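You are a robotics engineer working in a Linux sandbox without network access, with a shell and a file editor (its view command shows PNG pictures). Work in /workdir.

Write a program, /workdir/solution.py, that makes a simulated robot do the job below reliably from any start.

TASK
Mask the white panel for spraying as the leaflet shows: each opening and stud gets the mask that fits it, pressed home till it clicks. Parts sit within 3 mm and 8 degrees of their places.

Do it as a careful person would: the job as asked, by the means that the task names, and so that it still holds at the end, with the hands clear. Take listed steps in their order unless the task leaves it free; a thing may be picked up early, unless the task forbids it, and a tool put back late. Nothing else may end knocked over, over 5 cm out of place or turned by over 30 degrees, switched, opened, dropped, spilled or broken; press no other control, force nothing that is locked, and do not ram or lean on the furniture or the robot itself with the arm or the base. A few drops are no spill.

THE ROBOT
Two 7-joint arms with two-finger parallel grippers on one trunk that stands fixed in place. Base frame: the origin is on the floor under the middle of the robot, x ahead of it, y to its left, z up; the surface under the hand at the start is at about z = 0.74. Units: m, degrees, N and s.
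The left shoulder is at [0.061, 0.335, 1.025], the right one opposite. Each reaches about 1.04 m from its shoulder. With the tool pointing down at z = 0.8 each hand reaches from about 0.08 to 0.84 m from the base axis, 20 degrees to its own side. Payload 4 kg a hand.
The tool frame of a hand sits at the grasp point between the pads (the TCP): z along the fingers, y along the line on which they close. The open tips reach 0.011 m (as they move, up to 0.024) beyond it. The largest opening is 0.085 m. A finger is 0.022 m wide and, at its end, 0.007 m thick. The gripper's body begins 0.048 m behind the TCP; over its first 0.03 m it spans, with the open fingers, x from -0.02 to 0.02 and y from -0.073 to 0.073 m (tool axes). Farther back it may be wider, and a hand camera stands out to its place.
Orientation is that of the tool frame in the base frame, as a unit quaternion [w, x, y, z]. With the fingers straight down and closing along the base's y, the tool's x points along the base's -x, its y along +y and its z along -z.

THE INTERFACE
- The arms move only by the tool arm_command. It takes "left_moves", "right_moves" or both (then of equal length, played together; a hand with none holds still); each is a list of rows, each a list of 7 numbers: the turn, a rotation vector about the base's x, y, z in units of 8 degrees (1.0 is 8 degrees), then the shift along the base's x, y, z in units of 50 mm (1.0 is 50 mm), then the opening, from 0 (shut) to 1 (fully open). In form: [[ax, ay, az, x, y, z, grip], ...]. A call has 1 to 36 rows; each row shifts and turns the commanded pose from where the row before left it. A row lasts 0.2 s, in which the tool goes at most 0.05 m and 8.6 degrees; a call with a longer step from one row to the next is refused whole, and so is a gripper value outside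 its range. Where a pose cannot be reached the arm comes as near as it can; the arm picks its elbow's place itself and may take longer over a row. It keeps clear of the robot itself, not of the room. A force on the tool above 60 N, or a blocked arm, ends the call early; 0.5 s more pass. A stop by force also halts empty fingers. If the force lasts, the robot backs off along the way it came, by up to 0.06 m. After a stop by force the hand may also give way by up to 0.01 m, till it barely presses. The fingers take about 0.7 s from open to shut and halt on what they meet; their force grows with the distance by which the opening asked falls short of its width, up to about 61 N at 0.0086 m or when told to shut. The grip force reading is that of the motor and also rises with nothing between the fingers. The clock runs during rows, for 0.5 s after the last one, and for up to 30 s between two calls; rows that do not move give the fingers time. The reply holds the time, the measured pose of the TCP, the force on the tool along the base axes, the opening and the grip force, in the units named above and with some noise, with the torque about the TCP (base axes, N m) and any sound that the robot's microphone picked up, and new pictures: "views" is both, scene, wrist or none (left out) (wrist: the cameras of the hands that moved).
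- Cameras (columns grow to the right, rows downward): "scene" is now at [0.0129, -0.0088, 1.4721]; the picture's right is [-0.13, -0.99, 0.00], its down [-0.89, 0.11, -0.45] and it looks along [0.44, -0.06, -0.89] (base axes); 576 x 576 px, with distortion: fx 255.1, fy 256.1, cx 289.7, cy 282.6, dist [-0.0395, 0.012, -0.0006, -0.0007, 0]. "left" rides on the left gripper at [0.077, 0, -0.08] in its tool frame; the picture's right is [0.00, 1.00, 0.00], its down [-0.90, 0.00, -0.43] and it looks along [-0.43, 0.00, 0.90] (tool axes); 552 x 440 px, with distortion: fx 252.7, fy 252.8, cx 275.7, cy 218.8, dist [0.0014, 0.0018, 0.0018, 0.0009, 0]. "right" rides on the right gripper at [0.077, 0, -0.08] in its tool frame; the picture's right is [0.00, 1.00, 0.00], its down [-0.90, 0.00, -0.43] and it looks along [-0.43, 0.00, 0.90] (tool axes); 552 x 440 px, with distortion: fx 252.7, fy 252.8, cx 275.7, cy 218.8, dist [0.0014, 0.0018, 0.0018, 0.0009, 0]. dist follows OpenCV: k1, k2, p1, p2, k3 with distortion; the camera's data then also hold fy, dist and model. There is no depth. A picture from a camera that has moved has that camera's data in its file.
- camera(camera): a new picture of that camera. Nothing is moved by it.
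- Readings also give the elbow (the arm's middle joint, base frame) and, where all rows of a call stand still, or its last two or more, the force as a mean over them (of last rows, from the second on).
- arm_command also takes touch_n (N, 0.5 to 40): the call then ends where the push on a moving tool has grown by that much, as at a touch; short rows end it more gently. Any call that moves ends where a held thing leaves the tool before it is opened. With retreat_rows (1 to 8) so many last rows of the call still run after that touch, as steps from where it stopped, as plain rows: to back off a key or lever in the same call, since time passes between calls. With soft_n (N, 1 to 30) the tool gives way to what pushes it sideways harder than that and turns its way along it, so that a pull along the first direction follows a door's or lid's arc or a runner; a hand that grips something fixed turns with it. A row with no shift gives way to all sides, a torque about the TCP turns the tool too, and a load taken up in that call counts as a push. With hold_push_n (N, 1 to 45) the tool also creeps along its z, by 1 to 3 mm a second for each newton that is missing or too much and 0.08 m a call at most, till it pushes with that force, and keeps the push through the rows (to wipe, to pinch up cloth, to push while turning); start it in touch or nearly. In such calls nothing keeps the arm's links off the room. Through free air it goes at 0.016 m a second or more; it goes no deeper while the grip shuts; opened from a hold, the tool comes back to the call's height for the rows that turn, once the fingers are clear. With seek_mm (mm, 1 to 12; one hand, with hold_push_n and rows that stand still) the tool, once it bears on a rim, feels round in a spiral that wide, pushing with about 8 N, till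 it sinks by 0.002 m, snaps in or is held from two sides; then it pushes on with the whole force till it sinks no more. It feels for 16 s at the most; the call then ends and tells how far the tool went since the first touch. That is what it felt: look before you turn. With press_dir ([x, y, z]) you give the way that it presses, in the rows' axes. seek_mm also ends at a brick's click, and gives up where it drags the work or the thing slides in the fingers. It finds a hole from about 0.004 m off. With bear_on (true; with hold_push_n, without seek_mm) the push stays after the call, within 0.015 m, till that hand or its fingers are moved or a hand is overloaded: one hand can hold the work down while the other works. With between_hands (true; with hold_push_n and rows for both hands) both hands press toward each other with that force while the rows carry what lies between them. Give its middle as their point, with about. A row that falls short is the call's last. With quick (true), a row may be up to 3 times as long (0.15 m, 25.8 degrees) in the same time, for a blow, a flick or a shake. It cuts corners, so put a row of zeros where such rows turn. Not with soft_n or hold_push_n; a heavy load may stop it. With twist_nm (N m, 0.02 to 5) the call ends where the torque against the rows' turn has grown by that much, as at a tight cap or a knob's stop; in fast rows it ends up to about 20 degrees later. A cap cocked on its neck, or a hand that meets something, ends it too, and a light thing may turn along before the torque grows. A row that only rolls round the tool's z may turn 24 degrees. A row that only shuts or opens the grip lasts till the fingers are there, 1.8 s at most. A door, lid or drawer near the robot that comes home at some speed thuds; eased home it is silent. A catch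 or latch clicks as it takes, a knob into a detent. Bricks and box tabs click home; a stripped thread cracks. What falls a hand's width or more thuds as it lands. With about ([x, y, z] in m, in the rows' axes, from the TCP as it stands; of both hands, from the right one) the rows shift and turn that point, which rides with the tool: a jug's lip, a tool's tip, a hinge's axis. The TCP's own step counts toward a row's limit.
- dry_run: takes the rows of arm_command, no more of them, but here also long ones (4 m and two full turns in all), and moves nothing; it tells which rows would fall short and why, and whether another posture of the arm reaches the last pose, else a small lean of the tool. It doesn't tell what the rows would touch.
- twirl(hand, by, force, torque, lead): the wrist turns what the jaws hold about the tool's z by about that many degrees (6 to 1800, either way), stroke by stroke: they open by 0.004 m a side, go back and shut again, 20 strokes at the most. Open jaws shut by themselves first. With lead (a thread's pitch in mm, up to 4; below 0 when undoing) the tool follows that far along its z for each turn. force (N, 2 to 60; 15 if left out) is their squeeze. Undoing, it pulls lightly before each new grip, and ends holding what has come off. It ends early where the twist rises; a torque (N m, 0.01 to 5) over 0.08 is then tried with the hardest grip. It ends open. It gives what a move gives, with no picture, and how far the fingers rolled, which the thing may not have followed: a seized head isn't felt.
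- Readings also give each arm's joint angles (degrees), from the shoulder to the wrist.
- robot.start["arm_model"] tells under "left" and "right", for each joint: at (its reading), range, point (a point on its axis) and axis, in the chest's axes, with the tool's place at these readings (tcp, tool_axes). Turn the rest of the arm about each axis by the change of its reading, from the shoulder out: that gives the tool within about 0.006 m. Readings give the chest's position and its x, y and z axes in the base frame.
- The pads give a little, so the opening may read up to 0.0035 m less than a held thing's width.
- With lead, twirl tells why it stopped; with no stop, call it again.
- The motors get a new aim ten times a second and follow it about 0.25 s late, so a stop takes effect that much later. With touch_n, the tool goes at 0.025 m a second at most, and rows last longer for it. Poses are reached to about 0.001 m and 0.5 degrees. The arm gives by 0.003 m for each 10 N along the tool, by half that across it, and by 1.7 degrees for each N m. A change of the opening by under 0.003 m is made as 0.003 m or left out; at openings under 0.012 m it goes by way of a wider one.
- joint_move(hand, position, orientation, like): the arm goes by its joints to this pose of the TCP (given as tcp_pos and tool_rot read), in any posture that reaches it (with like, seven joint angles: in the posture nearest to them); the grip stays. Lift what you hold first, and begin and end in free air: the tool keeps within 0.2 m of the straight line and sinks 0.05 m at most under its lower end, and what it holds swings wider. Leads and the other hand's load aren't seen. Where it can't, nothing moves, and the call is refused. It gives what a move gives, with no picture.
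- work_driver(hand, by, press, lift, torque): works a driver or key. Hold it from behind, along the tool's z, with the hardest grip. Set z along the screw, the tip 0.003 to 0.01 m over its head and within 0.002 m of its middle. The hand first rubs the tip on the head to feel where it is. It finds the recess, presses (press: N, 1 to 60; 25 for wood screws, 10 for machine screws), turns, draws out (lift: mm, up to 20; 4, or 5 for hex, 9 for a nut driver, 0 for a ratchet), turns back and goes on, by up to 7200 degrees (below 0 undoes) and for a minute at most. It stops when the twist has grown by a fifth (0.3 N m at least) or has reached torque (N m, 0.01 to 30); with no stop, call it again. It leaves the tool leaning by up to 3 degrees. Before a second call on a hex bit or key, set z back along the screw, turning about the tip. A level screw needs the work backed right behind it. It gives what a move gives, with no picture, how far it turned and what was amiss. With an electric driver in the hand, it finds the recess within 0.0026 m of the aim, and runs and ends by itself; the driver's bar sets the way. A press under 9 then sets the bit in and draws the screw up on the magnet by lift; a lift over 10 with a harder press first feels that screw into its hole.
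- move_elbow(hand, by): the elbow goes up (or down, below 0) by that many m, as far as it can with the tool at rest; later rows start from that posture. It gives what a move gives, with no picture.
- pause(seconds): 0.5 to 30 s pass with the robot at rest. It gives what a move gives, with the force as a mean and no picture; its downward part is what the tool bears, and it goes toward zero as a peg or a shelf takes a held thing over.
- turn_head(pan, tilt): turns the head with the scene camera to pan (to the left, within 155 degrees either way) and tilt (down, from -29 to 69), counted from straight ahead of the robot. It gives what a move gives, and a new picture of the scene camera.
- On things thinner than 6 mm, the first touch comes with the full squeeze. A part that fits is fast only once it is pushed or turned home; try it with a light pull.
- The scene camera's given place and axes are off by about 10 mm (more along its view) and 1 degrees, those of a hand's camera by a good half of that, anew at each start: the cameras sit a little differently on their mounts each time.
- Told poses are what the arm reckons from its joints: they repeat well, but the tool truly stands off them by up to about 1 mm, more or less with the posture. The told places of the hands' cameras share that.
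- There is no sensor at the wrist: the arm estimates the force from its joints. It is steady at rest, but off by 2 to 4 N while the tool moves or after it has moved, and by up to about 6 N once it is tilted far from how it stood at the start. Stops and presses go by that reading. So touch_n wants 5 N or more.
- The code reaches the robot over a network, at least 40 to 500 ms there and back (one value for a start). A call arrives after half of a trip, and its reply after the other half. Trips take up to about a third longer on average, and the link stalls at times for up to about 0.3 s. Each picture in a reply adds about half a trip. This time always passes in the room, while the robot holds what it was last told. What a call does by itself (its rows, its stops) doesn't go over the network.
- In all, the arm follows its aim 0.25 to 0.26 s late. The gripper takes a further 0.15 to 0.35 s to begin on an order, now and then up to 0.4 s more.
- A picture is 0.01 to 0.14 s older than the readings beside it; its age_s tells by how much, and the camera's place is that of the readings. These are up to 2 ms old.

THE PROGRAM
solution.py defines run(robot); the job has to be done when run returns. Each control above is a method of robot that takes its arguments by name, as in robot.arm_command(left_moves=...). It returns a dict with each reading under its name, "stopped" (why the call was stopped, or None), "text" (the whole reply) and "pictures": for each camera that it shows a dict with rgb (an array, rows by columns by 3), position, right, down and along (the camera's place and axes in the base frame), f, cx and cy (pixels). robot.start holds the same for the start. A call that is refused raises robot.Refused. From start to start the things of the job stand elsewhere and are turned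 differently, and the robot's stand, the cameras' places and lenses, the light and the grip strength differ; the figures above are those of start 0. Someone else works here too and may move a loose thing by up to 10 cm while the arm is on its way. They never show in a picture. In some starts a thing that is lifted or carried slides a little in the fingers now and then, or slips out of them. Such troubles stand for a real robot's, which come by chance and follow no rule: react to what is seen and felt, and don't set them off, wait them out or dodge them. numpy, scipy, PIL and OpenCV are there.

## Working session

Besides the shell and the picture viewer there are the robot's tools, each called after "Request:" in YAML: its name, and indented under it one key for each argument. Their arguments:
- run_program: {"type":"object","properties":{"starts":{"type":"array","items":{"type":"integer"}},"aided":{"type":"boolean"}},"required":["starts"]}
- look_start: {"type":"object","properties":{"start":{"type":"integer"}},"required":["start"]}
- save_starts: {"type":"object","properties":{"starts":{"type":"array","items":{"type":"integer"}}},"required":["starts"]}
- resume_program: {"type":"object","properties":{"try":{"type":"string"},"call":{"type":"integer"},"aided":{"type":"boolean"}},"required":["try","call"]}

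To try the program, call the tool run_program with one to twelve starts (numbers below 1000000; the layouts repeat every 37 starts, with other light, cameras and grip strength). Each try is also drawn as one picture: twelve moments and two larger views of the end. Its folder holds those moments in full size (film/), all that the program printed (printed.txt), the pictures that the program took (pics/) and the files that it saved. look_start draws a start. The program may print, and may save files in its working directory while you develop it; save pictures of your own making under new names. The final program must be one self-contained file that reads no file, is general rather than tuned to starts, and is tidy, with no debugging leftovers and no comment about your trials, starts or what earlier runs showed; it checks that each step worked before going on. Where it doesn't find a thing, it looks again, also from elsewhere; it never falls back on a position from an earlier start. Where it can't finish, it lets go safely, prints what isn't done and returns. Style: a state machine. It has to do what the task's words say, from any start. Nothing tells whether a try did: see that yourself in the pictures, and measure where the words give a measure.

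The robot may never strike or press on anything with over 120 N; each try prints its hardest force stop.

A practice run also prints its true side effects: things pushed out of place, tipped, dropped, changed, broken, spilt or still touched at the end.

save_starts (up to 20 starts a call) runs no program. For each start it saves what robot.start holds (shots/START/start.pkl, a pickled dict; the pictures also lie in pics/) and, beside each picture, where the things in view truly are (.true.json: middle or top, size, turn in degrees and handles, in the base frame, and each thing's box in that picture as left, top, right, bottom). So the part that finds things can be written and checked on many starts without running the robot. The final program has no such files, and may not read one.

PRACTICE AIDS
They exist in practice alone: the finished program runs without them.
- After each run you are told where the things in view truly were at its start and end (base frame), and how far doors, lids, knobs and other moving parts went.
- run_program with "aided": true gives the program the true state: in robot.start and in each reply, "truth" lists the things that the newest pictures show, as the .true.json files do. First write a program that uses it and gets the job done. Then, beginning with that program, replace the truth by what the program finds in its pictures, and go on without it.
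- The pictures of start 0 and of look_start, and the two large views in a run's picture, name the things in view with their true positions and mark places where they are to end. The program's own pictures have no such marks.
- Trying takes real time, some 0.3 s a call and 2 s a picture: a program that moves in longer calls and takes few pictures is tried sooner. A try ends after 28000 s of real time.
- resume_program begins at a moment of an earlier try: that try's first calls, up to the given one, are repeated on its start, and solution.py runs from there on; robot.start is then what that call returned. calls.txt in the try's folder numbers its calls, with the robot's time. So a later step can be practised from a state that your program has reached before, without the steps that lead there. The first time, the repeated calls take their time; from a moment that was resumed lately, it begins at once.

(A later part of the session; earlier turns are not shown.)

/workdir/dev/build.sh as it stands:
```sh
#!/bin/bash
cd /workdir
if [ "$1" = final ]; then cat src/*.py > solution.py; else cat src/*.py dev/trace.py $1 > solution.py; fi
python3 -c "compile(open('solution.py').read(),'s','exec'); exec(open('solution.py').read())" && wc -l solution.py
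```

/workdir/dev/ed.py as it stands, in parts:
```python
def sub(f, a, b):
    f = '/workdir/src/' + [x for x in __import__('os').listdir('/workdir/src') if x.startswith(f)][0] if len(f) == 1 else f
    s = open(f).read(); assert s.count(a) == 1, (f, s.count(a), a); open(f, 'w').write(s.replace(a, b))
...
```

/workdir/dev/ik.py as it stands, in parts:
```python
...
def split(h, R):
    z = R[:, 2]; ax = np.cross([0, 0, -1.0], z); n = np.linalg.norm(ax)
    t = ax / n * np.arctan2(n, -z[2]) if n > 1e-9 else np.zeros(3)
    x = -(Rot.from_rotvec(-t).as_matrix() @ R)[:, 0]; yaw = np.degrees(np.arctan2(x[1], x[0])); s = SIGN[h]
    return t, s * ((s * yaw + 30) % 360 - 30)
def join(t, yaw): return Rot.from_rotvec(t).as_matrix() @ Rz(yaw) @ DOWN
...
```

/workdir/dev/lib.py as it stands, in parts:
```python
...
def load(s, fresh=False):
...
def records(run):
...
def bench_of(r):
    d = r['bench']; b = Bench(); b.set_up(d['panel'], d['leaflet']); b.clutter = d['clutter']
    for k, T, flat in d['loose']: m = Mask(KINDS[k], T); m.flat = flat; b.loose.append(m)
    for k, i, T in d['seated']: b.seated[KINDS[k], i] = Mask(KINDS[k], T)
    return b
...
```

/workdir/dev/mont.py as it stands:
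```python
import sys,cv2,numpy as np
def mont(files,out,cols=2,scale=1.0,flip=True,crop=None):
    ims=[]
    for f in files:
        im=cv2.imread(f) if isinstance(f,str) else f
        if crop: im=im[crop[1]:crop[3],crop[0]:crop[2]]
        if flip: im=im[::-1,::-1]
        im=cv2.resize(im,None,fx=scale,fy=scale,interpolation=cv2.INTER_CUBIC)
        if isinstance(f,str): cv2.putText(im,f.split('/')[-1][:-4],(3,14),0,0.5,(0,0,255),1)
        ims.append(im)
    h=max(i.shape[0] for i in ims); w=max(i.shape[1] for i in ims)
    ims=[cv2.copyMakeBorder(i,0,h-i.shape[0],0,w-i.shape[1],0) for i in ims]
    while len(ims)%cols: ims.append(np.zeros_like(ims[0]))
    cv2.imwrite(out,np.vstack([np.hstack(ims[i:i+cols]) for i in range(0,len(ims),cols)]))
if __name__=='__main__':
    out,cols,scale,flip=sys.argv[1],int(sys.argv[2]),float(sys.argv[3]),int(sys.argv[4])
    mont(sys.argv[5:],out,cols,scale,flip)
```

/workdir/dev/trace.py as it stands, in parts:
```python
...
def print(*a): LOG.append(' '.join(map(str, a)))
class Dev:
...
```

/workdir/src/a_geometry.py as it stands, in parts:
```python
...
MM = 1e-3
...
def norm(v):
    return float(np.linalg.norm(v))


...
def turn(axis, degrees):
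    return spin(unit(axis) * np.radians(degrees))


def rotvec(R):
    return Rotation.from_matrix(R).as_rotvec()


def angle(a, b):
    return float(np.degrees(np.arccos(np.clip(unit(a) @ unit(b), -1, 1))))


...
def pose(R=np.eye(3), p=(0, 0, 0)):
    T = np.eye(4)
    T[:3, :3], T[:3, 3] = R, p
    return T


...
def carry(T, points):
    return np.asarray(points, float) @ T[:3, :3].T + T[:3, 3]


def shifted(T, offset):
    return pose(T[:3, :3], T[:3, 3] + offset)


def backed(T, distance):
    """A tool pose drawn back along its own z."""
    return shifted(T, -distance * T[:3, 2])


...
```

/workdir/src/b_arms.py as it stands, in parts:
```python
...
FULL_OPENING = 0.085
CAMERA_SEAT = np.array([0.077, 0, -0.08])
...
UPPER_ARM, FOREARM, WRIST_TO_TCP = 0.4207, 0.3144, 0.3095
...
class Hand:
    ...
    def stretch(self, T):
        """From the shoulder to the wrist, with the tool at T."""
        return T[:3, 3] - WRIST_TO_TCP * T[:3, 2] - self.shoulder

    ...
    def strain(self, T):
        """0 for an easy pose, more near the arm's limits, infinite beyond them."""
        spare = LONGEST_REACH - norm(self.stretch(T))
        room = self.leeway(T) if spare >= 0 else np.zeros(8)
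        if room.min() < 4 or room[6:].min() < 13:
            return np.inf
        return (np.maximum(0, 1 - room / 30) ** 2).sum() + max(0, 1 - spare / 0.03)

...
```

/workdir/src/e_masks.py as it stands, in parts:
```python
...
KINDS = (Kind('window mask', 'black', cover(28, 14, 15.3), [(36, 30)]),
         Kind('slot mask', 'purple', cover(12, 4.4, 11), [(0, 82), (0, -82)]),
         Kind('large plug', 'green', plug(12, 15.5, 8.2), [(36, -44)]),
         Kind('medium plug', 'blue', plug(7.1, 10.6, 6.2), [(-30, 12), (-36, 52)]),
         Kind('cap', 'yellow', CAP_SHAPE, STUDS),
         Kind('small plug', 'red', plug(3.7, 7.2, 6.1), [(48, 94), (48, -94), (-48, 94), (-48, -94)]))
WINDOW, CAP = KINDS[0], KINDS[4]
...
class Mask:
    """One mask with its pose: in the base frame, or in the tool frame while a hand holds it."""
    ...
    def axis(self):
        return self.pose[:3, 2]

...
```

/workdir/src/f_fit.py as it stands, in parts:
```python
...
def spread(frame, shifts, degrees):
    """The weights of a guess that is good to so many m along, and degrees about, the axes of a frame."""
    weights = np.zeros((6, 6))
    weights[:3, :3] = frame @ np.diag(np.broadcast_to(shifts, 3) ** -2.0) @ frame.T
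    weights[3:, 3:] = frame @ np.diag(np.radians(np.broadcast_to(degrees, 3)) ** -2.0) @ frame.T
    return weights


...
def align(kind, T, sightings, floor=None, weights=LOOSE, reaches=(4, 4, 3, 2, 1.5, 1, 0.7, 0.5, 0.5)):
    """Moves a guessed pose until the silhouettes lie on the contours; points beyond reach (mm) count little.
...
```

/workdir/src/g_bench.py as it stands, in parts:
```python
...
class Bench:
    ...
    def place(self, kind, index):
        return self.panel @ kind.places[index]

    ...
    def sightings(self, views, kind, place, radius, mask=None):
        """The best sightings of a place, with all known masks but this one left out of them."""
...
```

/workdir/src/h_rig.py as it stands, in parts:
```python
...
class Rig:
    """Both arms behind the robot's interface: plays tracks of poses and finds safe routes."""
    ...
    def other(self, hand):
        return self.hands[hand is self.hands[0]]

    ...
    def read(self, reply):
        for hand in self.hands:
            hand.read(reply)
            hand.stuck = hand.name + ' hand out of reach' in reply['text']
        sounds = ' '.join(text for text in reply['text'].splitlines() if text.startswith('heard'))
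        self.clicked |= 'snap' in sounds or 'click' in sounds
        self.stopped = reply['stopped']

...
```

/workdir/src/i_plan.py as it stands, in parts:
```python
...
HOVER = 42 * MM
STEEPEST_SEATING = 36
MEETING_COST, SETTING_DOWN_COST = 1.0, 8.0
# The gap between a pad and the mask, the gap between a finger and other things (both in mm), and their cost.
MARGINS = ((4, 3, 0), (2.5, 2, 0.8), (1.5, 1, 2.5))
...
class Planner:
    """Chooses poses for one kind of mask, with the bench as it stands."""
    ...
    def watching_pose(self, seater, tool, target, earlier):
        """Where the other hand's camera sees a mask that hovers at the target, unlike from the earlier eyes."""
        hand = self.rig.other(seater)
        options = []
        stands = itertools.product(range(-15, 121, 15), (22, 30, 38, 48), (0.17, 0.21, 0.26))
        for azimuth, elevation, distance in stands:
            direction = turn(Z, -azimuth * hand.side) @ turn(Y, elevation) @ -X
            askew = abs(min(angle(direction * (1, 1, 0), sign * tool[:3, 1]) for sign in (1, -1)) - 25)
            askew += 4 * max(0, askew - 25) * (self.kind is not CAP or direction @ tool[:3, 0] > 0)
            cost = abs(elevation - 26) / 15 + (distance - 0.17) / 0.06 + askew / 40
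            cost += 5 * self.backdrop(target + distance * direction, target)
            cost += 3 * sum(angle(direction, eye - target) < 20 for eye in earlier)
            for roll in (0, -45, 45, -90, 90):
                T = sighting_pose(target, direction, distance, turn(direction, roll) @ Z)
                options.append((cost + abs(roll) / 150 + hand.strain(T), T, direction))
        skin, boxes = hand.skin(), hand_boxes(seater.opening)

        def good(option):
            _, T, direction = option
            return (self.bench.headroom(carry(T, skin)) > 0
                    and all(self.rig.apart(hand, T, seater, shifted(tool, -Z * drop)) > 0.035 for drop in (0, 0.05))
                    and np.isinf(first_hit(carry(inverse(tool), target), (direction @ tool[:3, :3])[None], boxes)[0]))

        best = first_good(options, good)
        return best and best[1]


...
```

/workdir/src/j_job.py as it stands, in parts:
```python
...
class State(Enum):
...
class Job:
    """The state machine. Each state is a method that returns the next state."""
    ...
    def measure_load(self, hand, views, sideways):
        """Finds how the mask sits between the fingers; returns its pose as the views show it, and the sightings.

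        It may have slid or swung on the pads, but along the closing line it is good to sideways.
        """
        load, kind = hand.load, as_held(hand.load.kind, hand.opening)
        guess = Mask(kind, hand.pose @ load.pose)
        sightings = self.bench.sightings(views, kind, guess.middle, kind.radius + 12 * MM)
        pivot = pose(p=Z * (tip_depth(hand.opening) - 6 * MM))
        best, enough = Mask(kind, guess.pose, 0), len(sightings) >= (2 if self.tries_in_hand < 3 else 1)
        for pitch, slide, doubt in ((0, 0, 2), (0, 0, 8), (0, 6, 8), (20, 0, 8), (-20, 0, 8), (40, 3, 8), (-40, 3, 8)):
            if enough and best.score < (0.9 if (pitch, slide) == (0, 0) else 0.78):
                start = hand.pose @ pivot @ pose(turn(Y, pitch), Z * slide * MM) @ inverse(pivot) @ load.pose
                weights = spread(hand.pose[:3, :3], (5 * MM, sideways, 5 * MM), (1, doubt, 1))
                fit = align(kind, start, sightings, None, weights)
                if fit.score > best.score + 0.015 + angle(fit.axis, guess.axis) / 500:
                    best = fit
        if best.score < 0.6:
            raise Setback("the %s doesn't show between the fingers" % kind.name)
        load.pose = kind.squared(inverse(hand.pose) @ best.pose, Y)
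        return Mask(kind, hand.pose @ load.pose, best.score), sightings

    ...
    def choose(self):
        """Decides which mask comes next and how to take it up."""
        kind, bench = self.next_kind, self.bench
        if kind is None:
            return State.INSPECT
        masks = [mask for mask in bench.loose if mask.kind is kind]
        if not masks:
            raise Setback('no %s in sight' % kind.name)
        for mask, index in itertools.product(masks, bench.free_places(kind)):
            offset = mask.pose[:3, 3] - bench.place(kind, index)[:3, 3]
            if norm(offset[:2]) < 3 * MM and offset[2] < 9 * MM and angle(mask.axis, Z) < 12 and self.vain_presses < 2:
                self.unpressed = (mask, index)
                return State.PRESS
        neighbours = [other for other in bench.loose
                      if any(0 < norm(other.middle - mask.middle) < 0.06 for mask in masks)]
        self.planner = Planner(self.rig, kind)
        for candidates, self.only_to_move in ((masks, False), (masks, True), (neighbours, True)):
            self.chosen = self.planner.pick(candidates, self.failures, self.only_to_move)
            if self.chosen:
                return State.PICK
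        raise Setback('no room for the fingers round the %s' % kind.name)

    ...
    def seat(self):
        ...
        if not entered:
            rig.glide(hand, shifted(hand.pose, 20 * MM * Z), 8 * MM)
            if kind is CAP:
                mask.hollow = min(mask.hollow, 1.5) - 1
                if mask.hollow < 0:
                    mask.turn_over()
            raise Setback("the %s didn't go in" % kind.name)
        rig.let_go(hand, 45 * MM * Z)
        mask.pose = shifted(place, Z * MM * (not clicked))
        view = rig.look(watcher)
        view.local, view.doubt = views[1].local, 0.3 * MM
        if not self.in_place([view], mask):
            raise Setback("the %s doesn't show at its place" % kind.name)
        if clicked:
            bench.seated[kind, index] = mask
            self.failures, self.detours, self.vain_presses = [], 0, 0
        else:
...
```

```bash
cd /workdir && cat > dev/cross.py <<'E'
import glob,re,pickle,sys,numpy as np
from scipy.spatial.transform import Rotation as Ro
np.set_printoptions(precision=2,suppress=True,linewidth=200)
def wrist(r,h):
    w,x,y,z=r[h+'_tool_rot']; R=Ro.from_quat([x,y,z,w]).as_matrix(); return np.array(r[h+'_tcp_pos'])-0.3095*R[:,2]
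rows=[]
for d in sorted(sum((glob.glob('runs/%s_*'%p) for p in sys.argv[1:]),[])):
    try: L=open(d+'/log.txt').read().splitlines(); J=pickle.load(open(d+'/joints.pkl','rb'))
    except Exception: continue
    blocks=[]
    for l in L:
        m=re.match(r'\[(\d+) \d+s\] (\w+)',l)
        if m: blocks.append([int(m.group(1)),m.group(2),[]])
        elif ('would meet' in l or 'blocked' in l or 'UNFLIP' in l) and l.startswith('  '): blocks[-1][2].append(re.sub(r'.*text: (\w+) .*would meet (the \S+).*',r'\1:\2',l).strip()[:40])
    for b,n in zip(blocks,blocks[1:]+[[1e9]]):
        js=[r for c,s,r in J if b[0]<c<=n[0]]
        if not js: continue
        cross={h:min(wrist(r,h)[1]*s for r in js) for h,s in(('left',1),('right',-1))}
        last={h:wrist(js[-1],h) for h in cross}
        rows.append((d[5:],b[0],b[1],cross,b[2],last))
ev=[i for i,r in enumerate(rows) if r[4]]
for i in ev:
    r=rows[i]; print(r[0],r[1],r[2],'prev',rows[i-1][2],rows[i-1][5]['left'],rows[i-1][5]['right'],'end',r[5]['left'],r[5]['right'],r[4])
for st in('SEAT','PICK','HAND_OVER','SET_DOWN'):
    c=np.array([min(r[3].values()) for r in rows if r[2]==st]); print(st,len(c),np.percentile(c,[0,2,5,10,25,50]))
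E
python3 dev/cross.py 051 036 031 030
```

```text
030_start165 54 SEAT prev PICK [0.53 0.42 1.11] [ 0.4  -0.4   1.27] end [0.61 0.13 1.17] [0.19 0.24 0.9 ] ["right:the robot's"]
030_start165 103 PICK prev SEAT [ 0.18 -0.02  0.91] [0.57 0.02 1.17] end [0.65 0.47 1.07] [ 0.4  -0.4   1.27] ['UNFLIP left [ 62. -16.  69. 123. -36. -1']
030_start165 195 SEAT prev HAND_OVER [0.48 0.35 1.07] [ 0.48 -0.18  1.11] end [0.55 0.11 1.17] [0.17 0.21 0.94] ["right:the robot's"]
030_start165 243 SEAT prev HAND_OVER [0.47 0.34 1.08] [ 0.48 -0.18  1.11] end [0.54 0.15 1.17] [0.15 0.26 0.88] ["right:the robot's"]
030_start17 0 LOCATE prev FINISH [0.4  0.4  1.27] [ 0.4  -0.4   1.27] end [0.4  0.4  1.27] [ 0.48 -0.08  1.16] ['UNFLIP left [  93.    9.  126.  123.   -']
030_start17 33 SEAT prev PICK [0.5  0.43 1.11] [ 0.4  -0.4   1.27] end [0.61 0.14 1.17] [0.19 0.24 0.9 ] ["right:the robot's", 'UNFLIP left [ 68. -21.  70. 123.  22.  6']
030_start17 131 SEAT prev HAND_OVER [0.48 0.4  1.09] [ 0.48 -0.16  1.06] end [ 0.18 -0.01  0.91] [0.57 0.02 1.17] ['UNFLIP left [ 62. -16.  69. 123.   6.  1', 'UNFLIP left [ 60. -14.  68. 123.  33.  2']
030_start17 270 PICK prev SEAT [0.55 0.11 1.17] [0.16 0.22 0.89] end [ 0.52 -0.05  1.1 ] [ 0.4  -0.4   1.27] ['UNFLIP right [ 59. -14.  68. 123. -39. -']
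030_start17 303 SEAT prev HAND_OVER [0.49 0.34 1.09] [ 0.47 -0.18  1.11] end [0.55 0.16 1.17] [0.16 0.25 0.94] ['right:the other']
030_start37 0 LOCATE prev FINISH [0.4  0.4  1.27] [ 0.4  -0.4   1.27] end [0.4  0.4  1.27] [ 0.54 -0.26  1.16] ['UNFLIP right [  74.   18.  116.  123.  -']
030_start37 70 SEAT prev HAND_OVER [0.52 0.21 1.09] [ 0.52 -0.36  1.06] end [ 0.23 -0.05  0.91] [ 0.62 -0.02  1.17] ['UNFLIP right [ 48. -10.  62. 123.  10.  ']
030_start37 199 PICK prev SEAT [ 0.27 -0.01  0.91] [ 0.62 -0.18  1.16] end [0.4  0.4  1.27] [ 0.52 -0.2   1.15] ['UNFLIP left [ -3.  -3.  17. 122.  83. -3']
030_start37 442 SURVEY prev RECOVER [0.4  0.4  1.27] [ 0.49 -0.14  1.11] end [0.4  0.4  1.27] [ 0.51 -0.24  1.16] ['UNFLIP right [-108.   14.  -99.  120.   ']
030_start37 498 PICK prev SEAT [ 0.58 -0.    1.17] [0.2  0.1  0.94] end [0.69 0.24 1.1 ] [ 0.4  -0.4   1.27] ['UNFLIP right [ 46.  -8.  60. 123. -38.  ']
030_start42 28 SEAT prev PICK [0.49 0.33 1.11] [ 0.4  -0.4   1.27] end [0.61 0.03 1.17] [0.19 0.14 0.9 ] ['UNFLIP left [ 32.  -6.  49. 122.   5.  6']
030_start43 27 SEAT prev PICK [0.73 0.29 1.11] [ 0.4  -0.4   1.27] end [0.61 0.04 1.17] [0.19 0.14 0.9 ] ['UNFLIP left [ 50. -10.  63. 123.  10.  6']
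030_start43 58 SURVEY prev RECOVER [0.4  0.4  1.27] [ 0.42 -0.06  1.13] end [0.4  0.4  1.27] [ 0.45 -0.14  1.16] ['UNFLIP left [-106.   17. -100.  120.    ']
030_start43 355 SEAT prev HAND_OVER [0.48 0.24 1.08] [ 0.48 -0.28  1.11] end [ 0.53 -0.06  1.17] [ 0.14 -0.03  0.9 ] ['right:the other']
030_start43 392 SEAT prev HAND_OVER [0.47 0.24 1.08] [ 0.48 -0.28  1.11] end [0.63 0.09 1.17] [0.21 0.21 0.96] ['right:the other']
030_start51 20 PICK prev LOCATE [0.4  0.4  1.27] [ 0.54 -0.27  1.16] end [0.62 0.13 1.12] [ 0.4  -0.4   1.27] ['UNFLIP right [149.   3. 174. 121. -30.  ']
030_start51 69 SEAT prev HAND_OVER [0.52 0.21 1.09] [ 0.52 -0.36  1.06] end [ 0.23 -0.05  0.91] [ 0.62 -0.02  1.17] ['UNFLIP right [ 40.  -8.  56. 123.   7.  ']
030_start51 132 SEAT prev PICK [0.4  0.4  1.27] [ 0.73 -0.43  1.11] end [0.67 0.27 0.99] [ 0.66 -0.14  1.17] ['UNFLIP left [ 85.  11. 119. 122. 169. -6']
030_start51 170 SEAT prev HAND_OVER [0.53 0.18 1.04] [ 0.53 -0.43  1.06] end [ 0.59 -0.05  1.17] [ 0.69 -0.45  0.99] ['UNFLIP left [ 57. -13.  67. 123.  -9.  6']
030_start81 0 LOCATE prev FINISH [0.4  0.4  1.27] [ 0.4  -0.4   1.27] end [0.4  0.4  1.27] [ 0.53 -0.16  1.16] ['UNFLIP left [  55.  -12.   66.  123.   1', 'UNFLIP left [ 75. -28.  70. 123.  13.  4']
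030_start81 38 SEAT prev PICK [0.72 0.32 1.11] [ 0.4  -0.4   1.27] end [0.66 0.03 1.17] [0.24 0.14 0.9 ] ['UNFLIP left [ 45.  -8.  59. 123.   8.  6']
030_start81 466 PICK prev SEAT [ 0.26 -0.2   0.96] [ 0.67 -0.1   1.17] end [0.45 0.29 1.1 ] [ 0.4  -0.4   1.27] ['left:the other', 'UNFLIP left [ 48. -10.  62. 123. -44.  -']
030_start81 557 SURVEY prev RECOVER [0.6  0.27 1.17] [ 0.46 -0.19  1.14] end [0.4  0.4  1.27] [ 0.5  -0.14  1.16] ['UNFLIP left [-106.   17. -100.  120.    ']
031_start42 0 LOCATE prev FINISH [0.4  0.4  1.27] [ 0.4  -0.4   1.27] end [0.4  0.4  1.27] [ 0.48 -0.18  1.16] ['UNFLIP left [ 70. -22.  70. 123.  16.  6']
031_start46 86 SET_DOWN prev PICK [0.4  0.4  1.27] [0.35 0.06 1.08] end [0.4  0.4  1.27] [ 0.53 -0.01  1.11] ['UNFLIP left [ 86.  12. 121. 123. 169. -6']
031_start46 129 PICK prev SEAT [ 0.18 -0.13  0.88] [ 0.57 -0.13  1.16] end [0.4  0.4  1.27] [ 0.39 -0.2   1.11] ['UNFLIP left [ 66. -19.  70. 123. -13. -1']
031_start88 0 LOCATE prev FINISH [0.4  0.4  1.27] [ 0.4  -0.4   1.27] end [0.4  0.4  1.27] [ 0.53 -0.26  1.16] ['UNFLIP right [  43.   -8.   58.  123.   ']
031_start88 127 SEAT prev PICK [0.4  0.4  1.27] [ 0.72 -0.43  1.11] end [0.67 0.27 0.99] [ 0.68 -0.15  1.16] ['UNFLIP left [ 85.  12. 120. 123. 169. -6']
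031_start88 603 INSPECT prev SEAT [ 0.63 -0.04  1.17] [0.25 0.11 0.9 ] end [0.4  0.4  1.27] [ 0.53 -0.26  1.15] ['UNFLIP right [ 64. -18.  70. 123. -46. -']
031_start91 76 PICK prev SEAT [ 0.18 -0.01  0.91] [0.57 0.02 1.17] end [0.63 0.44 1.04] [ 0.4  -0.4   1.27] ['UNFLIP left [ 62. -15.  69. 123. -35. -1']
031_start91 179 PICK prev SEAT [0.54 0.11 1.17] [0.16 0.22 0.88] end [ 0.52 -0.05  1.1 ] [ 0.4  -0.4   1.27] ['UNFLIP right [ 57. -13.  67. 123. -33. -']
031_start91 210 SEAT prev HAND_OVER [0.47 0.34 1.09] [ 0.47 -0.18  1.11] end [0.54 0.15 1.17] [0.16 0.25 0.94] ['right:the other']
036_start44 159 PICK prev SEAT [ 0.27 -0.04  0.94] [ 0.66 -0.04  1.17] end [0.4  0.4  1.27] [ 0.45 -0.19  1.1 ] ['UNFLIP left [ 62. -16.  69. 123.   2.  -']
036_start44 201 PICK prev SEAT [0.6  0.01 1.17] [0.22 0.12 0.94] end [ 0.46 -0.01  1.09] [ 0.4  -0.4   1.27] ['UNFLIP right [ 46.  -9.  60. 123. -39.  ']
036_start44 538 INSPECT prev SEAT [0.69 0.1  1.17] [0.27 0.2  0.96] end [0.4  0.4  1.27] [ 0.54 -0.16  1.16] ['right:the other', 'UNFLIP right [ 67. -20.  70. 123. -72. -']
036_start45 148 PICK prev SEAT [ 0.27 -0.05  0.94] [ 0.68 -0.05  1.17] end [ 0.49 -0.06  1.1 ] [ 0.4  -0.4   1.27] ['UNFLIP left [ 62. -16.  69. 123.   5.  -']
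036_start45 243 SEAT prev HAND_OVER [0.52 0.28 1.11] [ 0.53 -0.24  1.09] end [ 0.24 -0.14  0.93] [ 0.63 -0.04  1.17] ["left:the robot's"]
036_start45 537 SEAT prev HAND_OVER [0.52 0.24 1.08] [ 0.53 -0.28  1.11] end [0.67 0.09 1.17] [0.25 0.21 0.9 ] ['right:the other']
036_start50 111 HAND_OVER prev PICK [0.64 0.3  1.1 ] [ 0.4  -0.4   1.27] end [0.48 0.25 1.09] [ 0.48 -0.33  1.04] ['UNFLIP left [ 76.  16. 116. 123. 160. -6']
036_start50 126 SEAT prev HAND_OVER [0.48 0.25 1.09] [ 0.48 -0.33  1.04] end [ 0.19 -0.24  0.88] [ 0.57 -0.13  1.16] ['UNFLIP left [ 17.  -4.  36. 122. 136. -8']
036_start52 78 PICK prev SEAT [ 0.32 -0.01  0.91] [ 0.67 -0.18  1.17] end [0.56 0.41 1.02] [ 0.4  -0.4   1.27] ['UNFLIP left [ 73. -26.  70. 123.  74.  -']
036_start52 381 RECOVER prev SEAT [0.63 0.13 1.18] [0.25 0.1  0.94] end [0.63 0.13 1.18] [0.25 0.1  0.94] ['UNFLIP right [ 46.  -9.  60. 123. -38.  ']
036_start52 460 SEAT prev HAND_OVER [0.57 0.18 1.11] [ 0.58 -0.35  1.07] end [ 0.25 -0.29  0.94] [ 0.63 -0.19  1.17] ['left:the other']
036_start56 124 PICK prev SEAT [ 0.19 -0.23  0.88] [ 0.57 -0.13  1.17] end [0.4  0.4  1.27] [ 0.71 -0.29  1.12] ['UNFLIP left [ 56. -12.  67. 123. -30. -1']
036_start56 399 SEAT prev HAND_OVER [0.47 0.23 1.11] [ 0.47 -0.29  1.08] end [ 0.2  -0.26  0.9 ] [ 0.62 -0.15  1.17] ['left:the other']
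036_start79 508 SEAT prev HAND_OVER [0.47 0.24 1.08] [ 0.47 -0.28  1.12] end [0.62 0.09 1.17] [0.2 0.2 0.9] ['right:the other']
051_start372 59 SEAT prev HAND_OVER [0.47 0.18 1.11] [ 0.47 -0.34  1.08] end [0.18 0.01 0.91] [ 0.57 -0.01  1.16] ["left:the robot's", 'UNFLIP left [115.   5. 144. 122. 108. -4']
051_start372 321 SEAT prev HAND_OVER [0.47 0.18 1.12] [ 0.48 -0.34  1.08] end [ 0.19 -0.24  0.93] [ 0.58 -0.14  1.17] ["left:the robot's"]
051_start374 379 SET_DOWN prev PICK [0.4  0.4  1.27] [ 0.75 -0.3   1.1 ] end [0.4  0.4  1.27] [ 0.6  -0.01  1.12] ['UNFLIP left [ 85.  12. 120. 123. 169. -6']
051_start374 451 SEAT prev RECOVER [ 0.3  -0.24  0.94] [ 0.68 -0.14  1.18] end [ 0.3  -0.24  1.1 ] [ 0.67 -0.15  1.31] ['stopped: stopped in row 5 (left hand): t']
051_start374 455 SEAT prev RECOVER [ 0.3  -0.24  1.09] [ 0.67 -0.14  1.31] end [0.68 0.28 0.96] [ 0.68 -0.14  1.17] ['left:the other', "left:the robot's"]
051_start375 405 SEAT prev HAND_OVER [0.49 0.25 1.08] [ 0.47 -0.28  1.12] end [0.63 0.1  1.17] [0.21 0.2  0.96] ['right:the other']
051_start376 68 PICK prev SEAT [0.57 0.08 1.17] [0.18 0.11 0.91] end [0.43 0.29 1.1 ] [ 0.4  -0.4   1.27] ['UNFLIP right [ 62. -16.  69. 123. -40. -']
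051_start376 399 SURVEY prev RECOVER [0.38 0.17 1.14] [ 0.4  -0.4   1.27] end [0.4  0.4  1.27] [ 0.45 -0.14  1.16] ['UNFLIP left [-106.   17.  -99.  120.    ']
051_start376 487 SEAT prev HAND_OVER [0.48 0.24 1.08] [ 0.48 -0.28  1.12] end [0.62 0.1  1.17] [0.21 0.2  0.96] ['right:the other', "right:the robot's"]
051_start377 0 LOCATE prev FINISH [0.4  0.4  1.27] [ 0.4  -0.4   1.27] end [0.4  0.4  1.27] [ 0.53 -0.17  1.16] ['UNFLIP left [ 64. -17.  70. 123.  18.  4']
051_start377 291 PICK prev SEAT [0.59 0.01 1.17] [0.22 0.11 0.94] end [ 0.53 -0.03  1.1 ] [ 0.4  -0.4   1.27] ['UNFLIP right [ 39.  -7.  55. 123. -15.  ']
051_start377 621 INSPECT prev SEAT [0.67 0.09 1.17] [0.26 0.2  0.96] end [0.4  0.4  1.27] [ 0.53 -0.16  1.16] ['right:the other', 'UNFLIP right [ 69. -21.  71. 123. -73. -']
051_start379 246 SET_DOWN prev PICK [0.4  0.4  1.27] [0.36 0.06 1.08] end [0.4  0.4  1.27] [0.54 0.   1.11] ['UNFLIP left [ 84.  12. 119. 123. 168. -6']
051_start379 272 SEAT prev HAND_OVER [0.48 0.26 1.09] [ 0.47 -0.3   1.06] end [ 0.18 -0.13  0.88] [ 0.57 -0.13  1.16] ["left:the robot's", 'UNFLIP left [  70.  -23.   70.  123. -12']
051_start379 502 SEAT prev HAND_OVER [0.48 0.19 1.09] [ 0.48 -0.33  1.11] end [0.63 0.05 1.17] [0.21 0.15 0.96] ['right:the other']
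SEAT 332 [-0.31 -0.26 -0.24 -0.21 -0.15 -0.09]
PICK 437 [-0.31 -0.19 -0.11 -0.04 -0.    0.08]
HAND_OVER 302 [-0.24 -0.02  0.    0.12  0.14  0.19]
SET_DOWN 91 [-0.14 -0.13 -0.07 -0.04 -0.01 -0.  ]
```

```bash
cd /workdir && cat dev/ed.py && cat > dev/winfit.py <<'E'
from lib import *
for d in sorted(glob.glob('/workdir/runs/0[35][016]_*/records.pkl')):
    run=d.split('/')[-2]
    R=records(run)
    for r in R:
        if r['state']!='seat' or r['load'][1]!=0 or len(r['views'])<2: continue
        b=bench_of(r); v=r['views'][:2]; hand=v[0].hand
        kind=KINDS[0]; guess=Mask(kind,hand.pose@r['load'][2])
        S=b.sightings(v,kind,guess.middle,kind.radius+12*MM)
        out=[]
        for doubt in (0.3,0.5,2,8):
            f=align(kind,guess.pose,S,None,spread(hand.pose[:3,:3],(5*MM,MM,5*MM),(1,doubt,1)))
            w=np.degrees(rotvec(f.pose[:3,:3]@guess.pose[:3,:3].T))@hand.pose[:3,:3]
            out.append('%.3f %s %s'%(f.score,((f.middle-guess.middle)/MM).round(1),w.round(1)))
        print(run,' | '.join(out))
E
cd dev && python3 winfit.py 2>&1 | sed 's/  */ /g'
```

```text
def sub(f, a, b):
    f = '/workdir/src/' + [x for x in __import__('os').listdir('/workdir/src') if x.startswith(f)][0] if len(f) == 1 else f
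    s = open(f).read(); assert s.count(a) == 1, (f, s.count(a), a); open(f, 'w').write(s.replace(a, b))
def between(f, a, b, new):
    """replaces from the start of a up to the start of b (or to the end)"""
    f = '/workdir/src/' + [x for x in __import__('os').listdir('/workdir/src') if x.startswith(f)][0] if len(f) == 1 else f
    s = open(f).read(); assert s.count(a) == 1, (f, s.count(a), a); i = s.index(a); j = s.index(b, i + 1) if b else len(s)
    open(f, 'w').write(s[:i] + new + s[j:])
030_start125 0.945 [ 1.6 0.8 -1.8] [-0.4 0. 0.2] | 0.945 [ 1.6 0.8 -1.8] [-0.4 0. 0.2] | 0.945 [ 1.6 0.8 -1.9] [-0.4 0.1 0.2] | 0.945 [ 1.7 0.8 -1.9] [-0.4 0.1 0.2]
030_start165 0.878 [ 0.8 -2.3 -0.9] [-0.1 0. -0.2] | 0.878 [ 0.8 -2.3 -1. ] [-0.1 0.1 -0.2] | 0.878 [ 0.8 -2.3 -0.9] [-0.2 -0. -0.2] | 0.877 [ 0.8 -2.3 -0.9] [-0.3 -0.1 -0.2]
030_start17 0.862 [ 0.1 -1.7 -2.6] [ 0.7 -0.2 -0.3] | 0.865 [ 0.1 -1.7 -2.5] [ 0.5 -0.5 -0.3] | 0.872 [ 0.2 -1.8 -2.4] [-0.3 -1.7 -0.4] | 0.871 [ 0.1 -1.8 -2.4] [-0.4 -2. -0.5]
030_start37 0.942 [-1.3 0.8 -2.8] [-0.5 -0. -0.3] | 0.942 [-1.3 0.8 -2.8] [-0.5 -0. -0.3] | 0.942 [-1.3 0.8 -2.8] [-0.5 0. -0.3] | 0.942 [-1.3 0.8 -2.8] [-0.5 0. -0.3]
030_start42 0.874 [ 0.7 -1.3 -0.1] [-0.7 -0. -0.1] | 0.874 [ 0.8 -1.3 -0.1] [-0.7 -0.1 -0.1] | 0.874 [ 0.7 -1.3 -0.1] [-0.7 -0.2 -0.2] | 0.873 [ 0.7 -1.3 -0.1] [-0.7 -0.2 -0.2]
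030_start43 0.863 [ 0.3 0.8 -4.7] [-0.3 -0. 0.1] | 0.865 [ 0.3 0.8 -4.6] [-0.3 -0.2 0.1] | 0.867 [ 0.3 0.7 -4.3] [-0.1 -1.1 0.1] | 0.865 [ 0.3 0.7 -4.3] [ 0. -1.2 0.1]
030_start51 0.930 [ 1.5 1.9 -1.6] [-0.6 -0. -0.2] | 0.930 [ 1.5 1.9 -1.6] [-0.6 -0. -0.2] | 0.931 [ 1.5 1.9 -1.5] [-0.6 -0.1 -0.2] | 0.931 [ 1.5 1.9 -1.5] [-0.6 -0.1 -0.2]
030_start81 0.861 [ 0.7 0.3 -8.9] [-0. -0.1 -0.2] | 0.862 [ 0.7 0.3 -9. ] [-0.1 -0.2 -0.3] | 0.862 [ 0.7 0.3 -9. ] [-0. -0.6 -0.3] | 0.862 [ 0.7 0.3 -9. ] [-0. -0.7 -0.3]
030_start81 0.897 [-0.1 0.3 -0.4] [-0.2 0. -0.2] | 0.898 [-0.1 0.3 -0.4] [-0.3 0. -0.2] | 0.900 [-0.1 0.3 -0.4] [-0.3 0.1 -0.2] | 0.900 [-0.1 0.3 -0.4] [-0.3 0.1 -0.2]
031_start42 0.872 [-0.2 -1.4 -0.4] [-0.2 0. -0. ] | 0.872 [-0.2 -1.4 -0.4] [-0.2 0. -0. ] | 0.872 [-0.2 -1.4 -0.4] [-0.2 0.1 -0. ] | 0.872 [-0.2 -1.4 -0.4] [-0.2 0.1 0. ]
031_start46 0.845 [-0.2 -0.7 -0.3] [ 0.3 -0. 0.2] | 0.845 [-0.2 -0.7 -0.3] [ 0.3 -0. 0.2] | 0.837 [-0.4 -0.4 -0.7] [-0.1 -1.6 0. ] | 0.832 [-0.5 -0.3 -0.8] [-0.4 -2.3 -0.2]
031_start88 0.933 [ 1.2 1. -2.4] [-0.2 0. -0.2] | 0.933 [ 1.2 1. -2.4] [-0.2 0. -0.2] | 0.933 [ 1.2 1. -2.5] [-0.2 0.1 -0.2] | 0.934 [ 1.2 1. -2.5] [-0.2 0.2 -0.2]
031_start91 0.897 [ 0.5 -2.7 -0.2] [-0.5 0. -0.3] | 0.897 [ 0.5 -2.7 -0.2] [-0.5 0. -0.3] | 0.897 [ 0.5 -2.7 -0.2] [-0.5 0.1 -0.3] | 0.897 [ 0.5 -2.7 -0.2] [-0.5 0.1 -0.3]
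036_start44 0.859 [ 0.4 -2.4 -0.3] [-0.7 -0. -0.2] | 0.858 [ 0.4 -2.4 -0.3] [-0.7 -0. -0.2] | 0.859 [ 0.3 -2.4 -0.4] [-0.6 0.1 -0.2] | 0.859 [ 0.3 -2.4 -0.4] [-0.6 0.2 -0.2]
036_start45 0.863 [1.4 2.2 0.4] [-0.7 0. -0.2] | 0.862 [1.4 2.2 0.4] [-0.6 0.1 -0.1] | 0.861 [1.4 2.2 0.4] [-0.6 0.1 -0.1] | 0.861 [1.4 2.2 0.4] [-0.6 0.1 -0.1]
036_start50 0.884 [ 0. 0.2 -0.6] [-0.8 -0. -0. ] | 0.884 [ 0. 0.2 -0.6] [-0.8 -0.1 -0. ] | 0.884 [-0. 0.2 -0.6] [-0.8 -0.2 -0.1] | 0.884 [-0. 0.2 -0.6] [-0.8 -0.2 -0.1]
036_start52 0.927 [ 1.9 2.4 -0.7] [-1. 0.1 -0.7] | 0.926 [ 1.8 2.4 -0.7] [-0.9 0.1 -0.7] | 0.926 [ 1.7 2.4 -0.6] [-0.8 0.8 -0.6] | 0.925 [ 1.7 2.4 -0.6] [-0.8 1.1 -0.5]
036_start56 0.798 [-0.4 1. -1.8] [ 0.5 -0.1 0.6] | 0.797 [-0.4 1. -1.9] [ 0.5 -0.2 0.5] | 0.801 [-0.5 0.8 -1.6] [0.6 1. 0.4] | 0.805 [-0.5 0.8 -1.5] [0.5 2.2 0.5]
036_start79 0.879 [ 0.1 -0.4 -1. ] [-0.7 0. -0.1] | 0.879 [ 0.1 -0.4 -1. ] [-0.7 0.1 -0.1] | 0.879 [ 0.2 -0.4 -1. ] [-0.7 0.1 -0.1] | 0.879 [ 0.2 -0.4 -1. ] [-0.7 0.1 -0.1]
051_start372 0.890 [ 1.2 0.3 -1.1] [-1.1 -0.1 -0.1] | 0.890 [ 1.2 0.3 -1.1] [-1.1 -0.3 -0.1] | 0.892 [ 1. 0.4 -1. ] [-0.9 -0.7 -0.2] | 0.892 [ 1. 0.4 -1. ] [-0.9 -0.8 -0.2]
051_start374 0.931 [-2. -0.2 -0.4] [1.7 0. 0.5] | 0.931 [-2. -0.3 -0.4] [1.7 0.1 0.5] | 0.928 [-1.5 -0.5 -0.9] [1.1 2.8 0.3] | 0.928 [-1.4 -0.5 -0.9] [1. 3.6 0.3]
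051_start375 0.872 [ 1.4 -0.7 0.4] [-0.2 0. -0.6] | 0.872 [ 1.4 -0.7 0.4] [-0.1 0.1 -0.6] | 0.871 [ 1.4 -0.7 0.4] [-0.1 0.2 -0.6] | 0.871 [ 1.4 -0.7 0.4] [-0.1 0.2 -0.6]
051_start376 0.861 [ 0.9 -0.7 -0.4] [-0.3 0. -0.5] | 0.861 [ 0.9 -0.7 -0.5] [-0.3 0. -0.5] | 0.860 [ 0.9 -0.7 -0.5] [-0.3 0.1 -0.5] | 0.860 [ 0.9 -0.7 -0.5] [-0.3 0.1 -0.5]
051_start377 0.809 [ 0.1 0.6 -3.7] [ 0.7 -0.1 0.4] | 0.809 [ 0.1 0.6 -3.7] [ 0.7 -0.3 0.3] | 0.811 [ 0.1 0.8 -3.6] [ 0.4 -3. 0.1] | 0.813 [ 0.1 0.9 -3.6] [ 0.2 -4.1 0.1]
051_start377 0.873 [ 0.5 0.4 -5.2] [-0.3 0. 0.3] | 0.873 [ 0.4 0.4 -5.1] [-0.2 -0. 0.4] | 0.855 [ 0.3 0.6 -5.4] [ 0. -1.6 0.6] | 0.843 [ 0.4 0.7 -5.9] [-0.2 -3.3 0.5]
051_start379 0.851 [ 1.2 -0.5 -1. ] [ 0.7 -0. -0.2] | 0.851 [ 1.2 -0.4 -1. ] [ 0.7 -0.1 -0.2] | 0.822 [ 0.7 0.3 -2.1] [-0.2 -4.4 -0.5] | 0.824 [ 0.6 0.4 -2.2] [-0.5 -6.5 -0.5]
```

```bash
cd /workdir && python3 - <<'E'
import sys; sys.path.insert(0,'dev')
from ed import *
sub('j', """        It may have slid or swung on the pads, but along the closing line it is good to sideways.
""", """        It may have slid or swung on the pads, but along the closing line it is good to sideways. The window mask
        seldom swings, and dark things behind it can make it seem to.
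""")
sub('j', """        for pitch, slide, doubt in ((0, 0, 2), (0, 0, 8), (0, 6, 8), (20, 0, 8), (-20, 0, 8), (40, 3, 8), (-40, 3, 8)):
""", """        swings = ((0, 0, 8), (0, 6, 8), (20, 0, 8), (-20, 0, 8), (40, 3, 8), (-40, 3, 8))
        for pitch, slide, doubt in ((0, 0, 0.4 if kind is WINDOW else 2),) + swings:
""")
sub('j', "mask.pose = shifted(place, Z * MM * (not clicked))", "mask.pose = shifted(place, Z * 2.5 * MM * (not clicked))")
sub('j', """            offset = mask.pose[:3, 3] - bench.place(kind, index)[:3, 3]
            if norm(offset[:2]) < 3 * MM and offset[2] < 9 * MM and angle(mask.axis, Z) < 12 and self.vain_presses < 2:
""", """            offset = mask.middle - carry(bench.place(kind, index), kind.middle)
            if norm(offset[:2]) < 4.5 * MM and offset[2] < 9 * MM and abs(mask.axis[2]) > 0.98 and self.vain_presses < 2:
""")
sub('i', """                options.append((cost + abs(roll) / 150 + hand.strain(T), T, direction))
""", """                across = max(0, -hand.side * hand.stretch(T)[1] - ACROSS_THE_CHEST) / 0.05
                options.append((cost + abs(roll) / 150 + across + hand.strain(T), T, direction))
""")
sub('i', "STEEPEST_SEATING = 36\n", "STEEPEST_SEATING = 36\nACROSS_THE_CHEST = 0.38\n")
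E
cat > dev/watch.py <<'E'
from lib import *
import collections
out={}
for d in sorted(glob.glob('/workdir/runs/051_*/records.pkl')):
    run=d.split('/')[-2]
    for r in records(run):
        if r['state']!='seat' or len(r['views'])<2: continue
        b=bench_of(r); rig=Rig(FakeRobot,b); hand=rig.hands[r['load'][0]=='right']; kind=KINDS[r['load'][1]]
        hand.load=Mask(kind,r['load'][2]); hand.opening=0.012; hand.grip=0; w=rig.other(hand); w.grip=FULL_OPENING
        tool=r['views'][0].tool; target=(tool@r['load'][2])[:3,3]; P=Planner(rig,kind); row=[]
        for lim in (9,0.38):
            globals()['ACROSS_THE_CHEST']=lim
            T=P.watching_pose(hand,tool,target,[])
            e=carry(T,CAMERA_SEAT)-target
            az=np.degrees(np.arctan2(e[1]*w.side,-e[0])); ask=min(angle(e*(1,1,0),s*tool[:3,1]) for s in(1,-1))
            row.append('az%4.0f el%3.0f d%.2f ask%3.0f wrist %5.2f %5.2f str %.1f'%(az,90-angle(e,Z),norm(e),ask,backed(T,WRIST_TO_TCP)[0,3],backed(T,WRIST_TO_TCP)[1,3]*w.side,w.strain(T)))
        print(run[-3:],kind.colour[:3],w.name[0],'y%5.2f'%(target[1]*w.side),row[0],'|',row[1] if row[0]!=row[1] else '')
E
cd dev && python3 watch.py
```

```text
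372 bla r y 0.07 az -15 el 22 d0.21 ask 15 wrist  0.18  0.03 str 0.2 | 
372 pur l y-0.02 az  15 el 22 d0.17 ask 15 wrist  0.18  0.01 str 0.1 | 
372 pur l y-0.18 az  30 el 22 d0.21 ask 30 wrist  0.17 -0.03 str 0.1 | 
372 gre l y-0.14 az 105 el 22 d0.21 ask 15 wrist  0.62  0.27 str 0.0 | 
372 blu r y 0.09 az  90 el 22 d0.21 ask 30 wrist  0.55  0.53 str 0.0 | 
372 blu r y 0.05 az  90 el 30 d0.21 ask 30 wrist  0.54  0.47 str 0.0 | 
372 yel r y 0.12 az  90 el 38 d0.17 ask 30 wrist  0.53  0.49 str 0.0 | 
372 yel r y 0.16 az -15 el 22 d0.17 ask 45 wrist  0.17 -0.01 str 0.0 | 
372 yel l y-0.14 az  90 el 30 d0.21 ask 30 wrist  0.57  0.29 str 0.0 | 
372 red r y 0.01 az 105 el 30 d0.21 ask 15 wrist  0.66  0.42 str 0.0 | 
372 red l y-0.19 az  90 el 30 d0.21 ask 30 wrist  0.62  0.23 str 0.0 | 
372 red l y-0.01 az 105 el 22 d0.17 ask 15 wrist  0.63  0.38 str 0.0 | 
372 red l y-0.19 az  90 el 30 d0.21 ask 30 wrist  0.53  0.23 str 0.1 | 
374 bla r y 0.02 az  75 el 22 d0.21 ask 16 wrist  0.65  0.44 str 0.0 | 
374 pur l y-0.13 az  15 el 22 d0.21 ask 15 wrist  0.30 -0.02 str 0.2 | 
374 pur r y-0.03 az  90 el 30 d0.21 ask  0 wrist  0.73  0.39 str 0.0 | 
374 gre l y-0.09 az  75 el 22 d0.21 ask 15 wrist  0.65  0.33 str 0.0 | 
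374 blu r y-0.00 az  75 el 30 d0.21 ask 30 wrist  0.58  0.40 str 0.0 | 
374 blu r y 0.04 az  45 el 22 d0.17 ask 45 wrist  0.47  0.36 str 0.0 | 
374 blu r y 0.04 az  45 el 22 d0.17 ask 45 wrist  0.47  0.36 str 0.0 | 
374 yel r y 0.07 az  75 el 30 d0.17 ask 30 wrist  0.58  0.45 str 0.0 | 
374 yel l y-0.09 az  90 el 30 d0.21 ask 30 wrist  0.72  0.34 str 0.0 | 
374 yel l y-0.11 az   0 el 30 d0.17 ask 30 wrist  0.31 -0.04 str 0.0 | 
374 yel l y-0.09 az  90 el 30 d0.21 ask 30 wrist  0.72  0.34 str 0.0 | 
374 red l y-0.14 az  90 el 30 d0.21 ask 30 wrist  0.68  0.28 str 0.0 | 
374 red l y-0.14 az  90 el 30 d0.21 ask 30 wrist  0.68  0.28 str 0.0 | 
374 red r y-0.05 az  75 el 22 d0.21 ask 45 wrist  0.50  0.35 str 0.0 | 
374 red l y-0.14 az  90 el 30 d0.21 ask 30 wrist  0.77  0.28 str 0.9 | 
374 red r y-0.05 az  75 el 30 d0.21 ask 30 wrist  0.66  0.36 str 0.0 | 
375 bla r y-0.03 az  15 el 22 d0.21 ask 14 wrist  0.18  0.01 str 0.1 | 
375 pur l y 0.08 az -15 el 22 d0.17 ask 15 wrist  0.22 -0.09 str 0.1 | 
375 pur l y-0.08 az  15 el 22 d0.17 ask 15 wrist  0.18 -0.05 str 0.0 | 
375 gre l y-0.04 az  90 el 22 d0.21 ask 30 wrist  0.71  0.35 str 0.1 | 
375 blu r y-0.01 az 105 el 38 d0.17 ask 15 wrist  0.64  0.35 str 0.0 | 
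375 blu l y 0.05 az 105 el 22 d0.17 ask 15 wrist  0.64  0.44 str 0.0 | 
375 yel r y 0.04 az  90 el 30 d0.17 ask 30 wrist  0.57  0.43 str 0.0 | 
375 yel r y 0.02 az  90 el 30 d0.21 ask 30 wrist  0.53  0.45 str 0.0 | 
375 yel r y 0.06 az -15 el 22 d0.17 ask 45 wrist  0.14  0.03 str 0.2 | 
375 red l y-0.09 az  90 el 30 d0.21 ask 30 wrist  0.62  0.33 str 0.0 | 
375 red r y-0.09 az  90 el 22 d0.26 ask 30 wrist  0.62  0.39 str 0.0 | 
375 red r y-0.09 az  90 el 30 d0.21 ask 30 wrist  0.53  0.33 str 0.0 | 
375 red r y 0.09 az  90 el 30 d0.17 ask 30 wrist  0.53  0.48 str 0.0 | 
376 bla r y-0.03 az  15 el 22 d0.21 ask 15 wrist  0.18  0.01 str 0.1 | 
376 pur r y-0.08 az  15 el 22 d0.17 ask 15 wrist  0.18 -0.05 str 0.0 | 
376 pur l y-0.08 az  15 el 22 d0.17 ask 15 wrist  0.18 -0.05 str 0.0 | 
376 gre l y-0.05 az  90 el 22 d0.21 ask 30 wrist  0.71  0.35 str 0.1 | 
376 blu r y-0.01 az  90 el 22 d0.21 ask 30 wrist  0.54  0.43 str 0.1 | 
376 blu r y-0.05 az  90 el 30 d0.21 ask 30 wrist  0.54  0.37 str 0.0 | 
376 yel r y 0.04 az  90 el 30 d0.17 ask 30 wrist  0.57  0.43 str 0.0 | 
376 yel l y-0.02 az -15 el 22 d0.17 ask 45 wrist  0.14 -0.06 str 0.0 | 
376 yel l y-0.06 az 105 el 38 d0.21 ask 15 wrist  0.63  0.33 str 0.0 | 
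376 red l y-0.09 az  90 el 30 d0.21 ask 30 wrist  0.62  0.33 str 0.0 | 
376 red l y 0.09 az  90 el 30 d0.17 ask 30 wrist  0.53  0.48 str 0.0 | 
376 red l y-0.10 az  90 el 30 d0.21 ask 30 wrist  0.53  0.33 str 0.0 | 
376 red r y-0.09 az  90 el 22 d0.26 ask 30 wrist  0.62  0.39 str 0.0 | 
377 bla r y-0.03 az  15 el 22 d0.21 ask 15 wrist  0.23  0.01 str 0.1 | 
377 bla r y-0.03 az  15 el 22 d0.21 ask 15 wrist  0.23  0.01 str 0.1 | 
377 pur r y-0.08 az  -0 el 22 d0.17 ask  0 wrist  0.24 -0.01 str 0.0 | 
377 pur l y-0.08 az  15 el 22 d0.17 ask 15 wrist  0.23 -0.05 str 0.1 | 
377 gre l y-0.04 az  75 el 22 d0.21 ask 45 wrist  0.55  0.38 str 0.2 | 
377 blu r y-0.01 az 105 el 38 d0.17 ask 15 wrist  0.69  0.34 str 0.0 | 
377 blu l y 0.05 az 105 el 22 d0.17 ask 15 wrist  0.69  0.44 str 0.0 | 
377 yel r y 0.04 az  90 el 30 d0.17 ask 30 wrist  0.62  0.43 str 0.0 | 
377 yel r y 0.02 az  90 el 38 d0.17 ask 30 wrist  0.58  0.39 str 0.0 | 
377 yel l y-0.06 az 105 el 38 d0.21 ask 15 wrist  0.68  0.33 str 0.0 | 
377 red l y-0.10 az  90 el 30 d0.21 ask 30 wrist  0.67  0.33 str 0.0 | 
377 red l y 0.09 az  90 el 22 d0.17 ask 30 wrist  0.58  0.49 str 0.0 | 
377 red l y-0.10 az 105 el 30 d0.21 ask 15 wrist  0.69  0.31 str 0.0 | 
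377 red r y-0.09 az  90 el 22 d0.26 ask 30 wrist  0.67  0.39 str 0.0 | 
379 bla r y 0.02 az -15 el 22 d0.21 ask 15 wrist  0.18 -0.02 str 0.0 | 
379 pur l y 0.03 az -15 el 22 d0.17 ask 15 wrist  0.18  0.00 str 0.1 | 
379 pur l y-0.13 az  30 el 22 d0.21 ask 30 wrist  0.17  0.02 str 0.2 | 
379 gre l y-0.09 az 105 el 22 d0.21 ask 15 wrist  0.62  0.32 str 0.0 | 
379 blu r y 0.04 az  90 el 30 d0.21 ask 30 wrist  0.55  0.46 str 0.0 | 
379 blu r y-0.00 az  90 el 30 d0.21 ask 30 wrist  0.54  0.42 str 0.0 | 
379 yel r y 0.09 az  90 el 30 d0.17 ask 30 wrist  0.57  0.48 str 0.0 | 
379 yel r y 0.07 az  90 el 30 d0.21 ask 30 wrist  0.53  0.50 str 0.0 | 
379 yel r y 0.11 az -15 el 30 d0.21 ask 45 wrist  0.15 -0.07 str 0.0 | 
379 red r y-0.04 az  90 el 22 d0.26 ask 30 wrist  0.62  0.44 str 0.0 | 
379 red l y-0.14 az  90 el 30 d0.21 ask 30 wrist  0.62  0.28 str 0.0 | 
379 red l y 0.04 az  90 el 30 d0.17 ask 30 wrist  0.53  0.43 str 0.0 | 
379 red r y 0.14 az  90 el 30 d0.17 ask 30 wrist  0.53  0.53 str 0.0 | 
```

```bash
cd /workdir && cat > dev/crooked.py <<'E'
_measure = Job.measure_load
def measure_load(self, hand, views, sideways):
    seen, S = _measure(self, hand, views, sideways)
    if Dev.state == 'seat' and seen.kind in KINDS[:2] and (seen.kind, len(self.bench.seated)) not in DONE:
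        DONE.append((seen.kind, len(self.bench.seated)))
        a = np.random.RandomState(int(abs(hand.pose[2, 3]) * 1e6)).choice([-7, -5, 5, 7]); print('    INJECT', a)
        m = hand.load.pose[:3, 3]
        hand.load.pose = pose(p=m) @ pose(turn(Y, a)) @ pose(p=-m) @ hand.load.pose
    return seen, S
DONE = []
Job.measure_load = measure_load
_choose = Job.choose
def choose(self):
    return State.FINISH if len(self.bench.seated) >= 2 else _choose(self)
Job.choose = choose
E
dev/build.sh dev/crooked.py
```

```text
2327 solution.py
```

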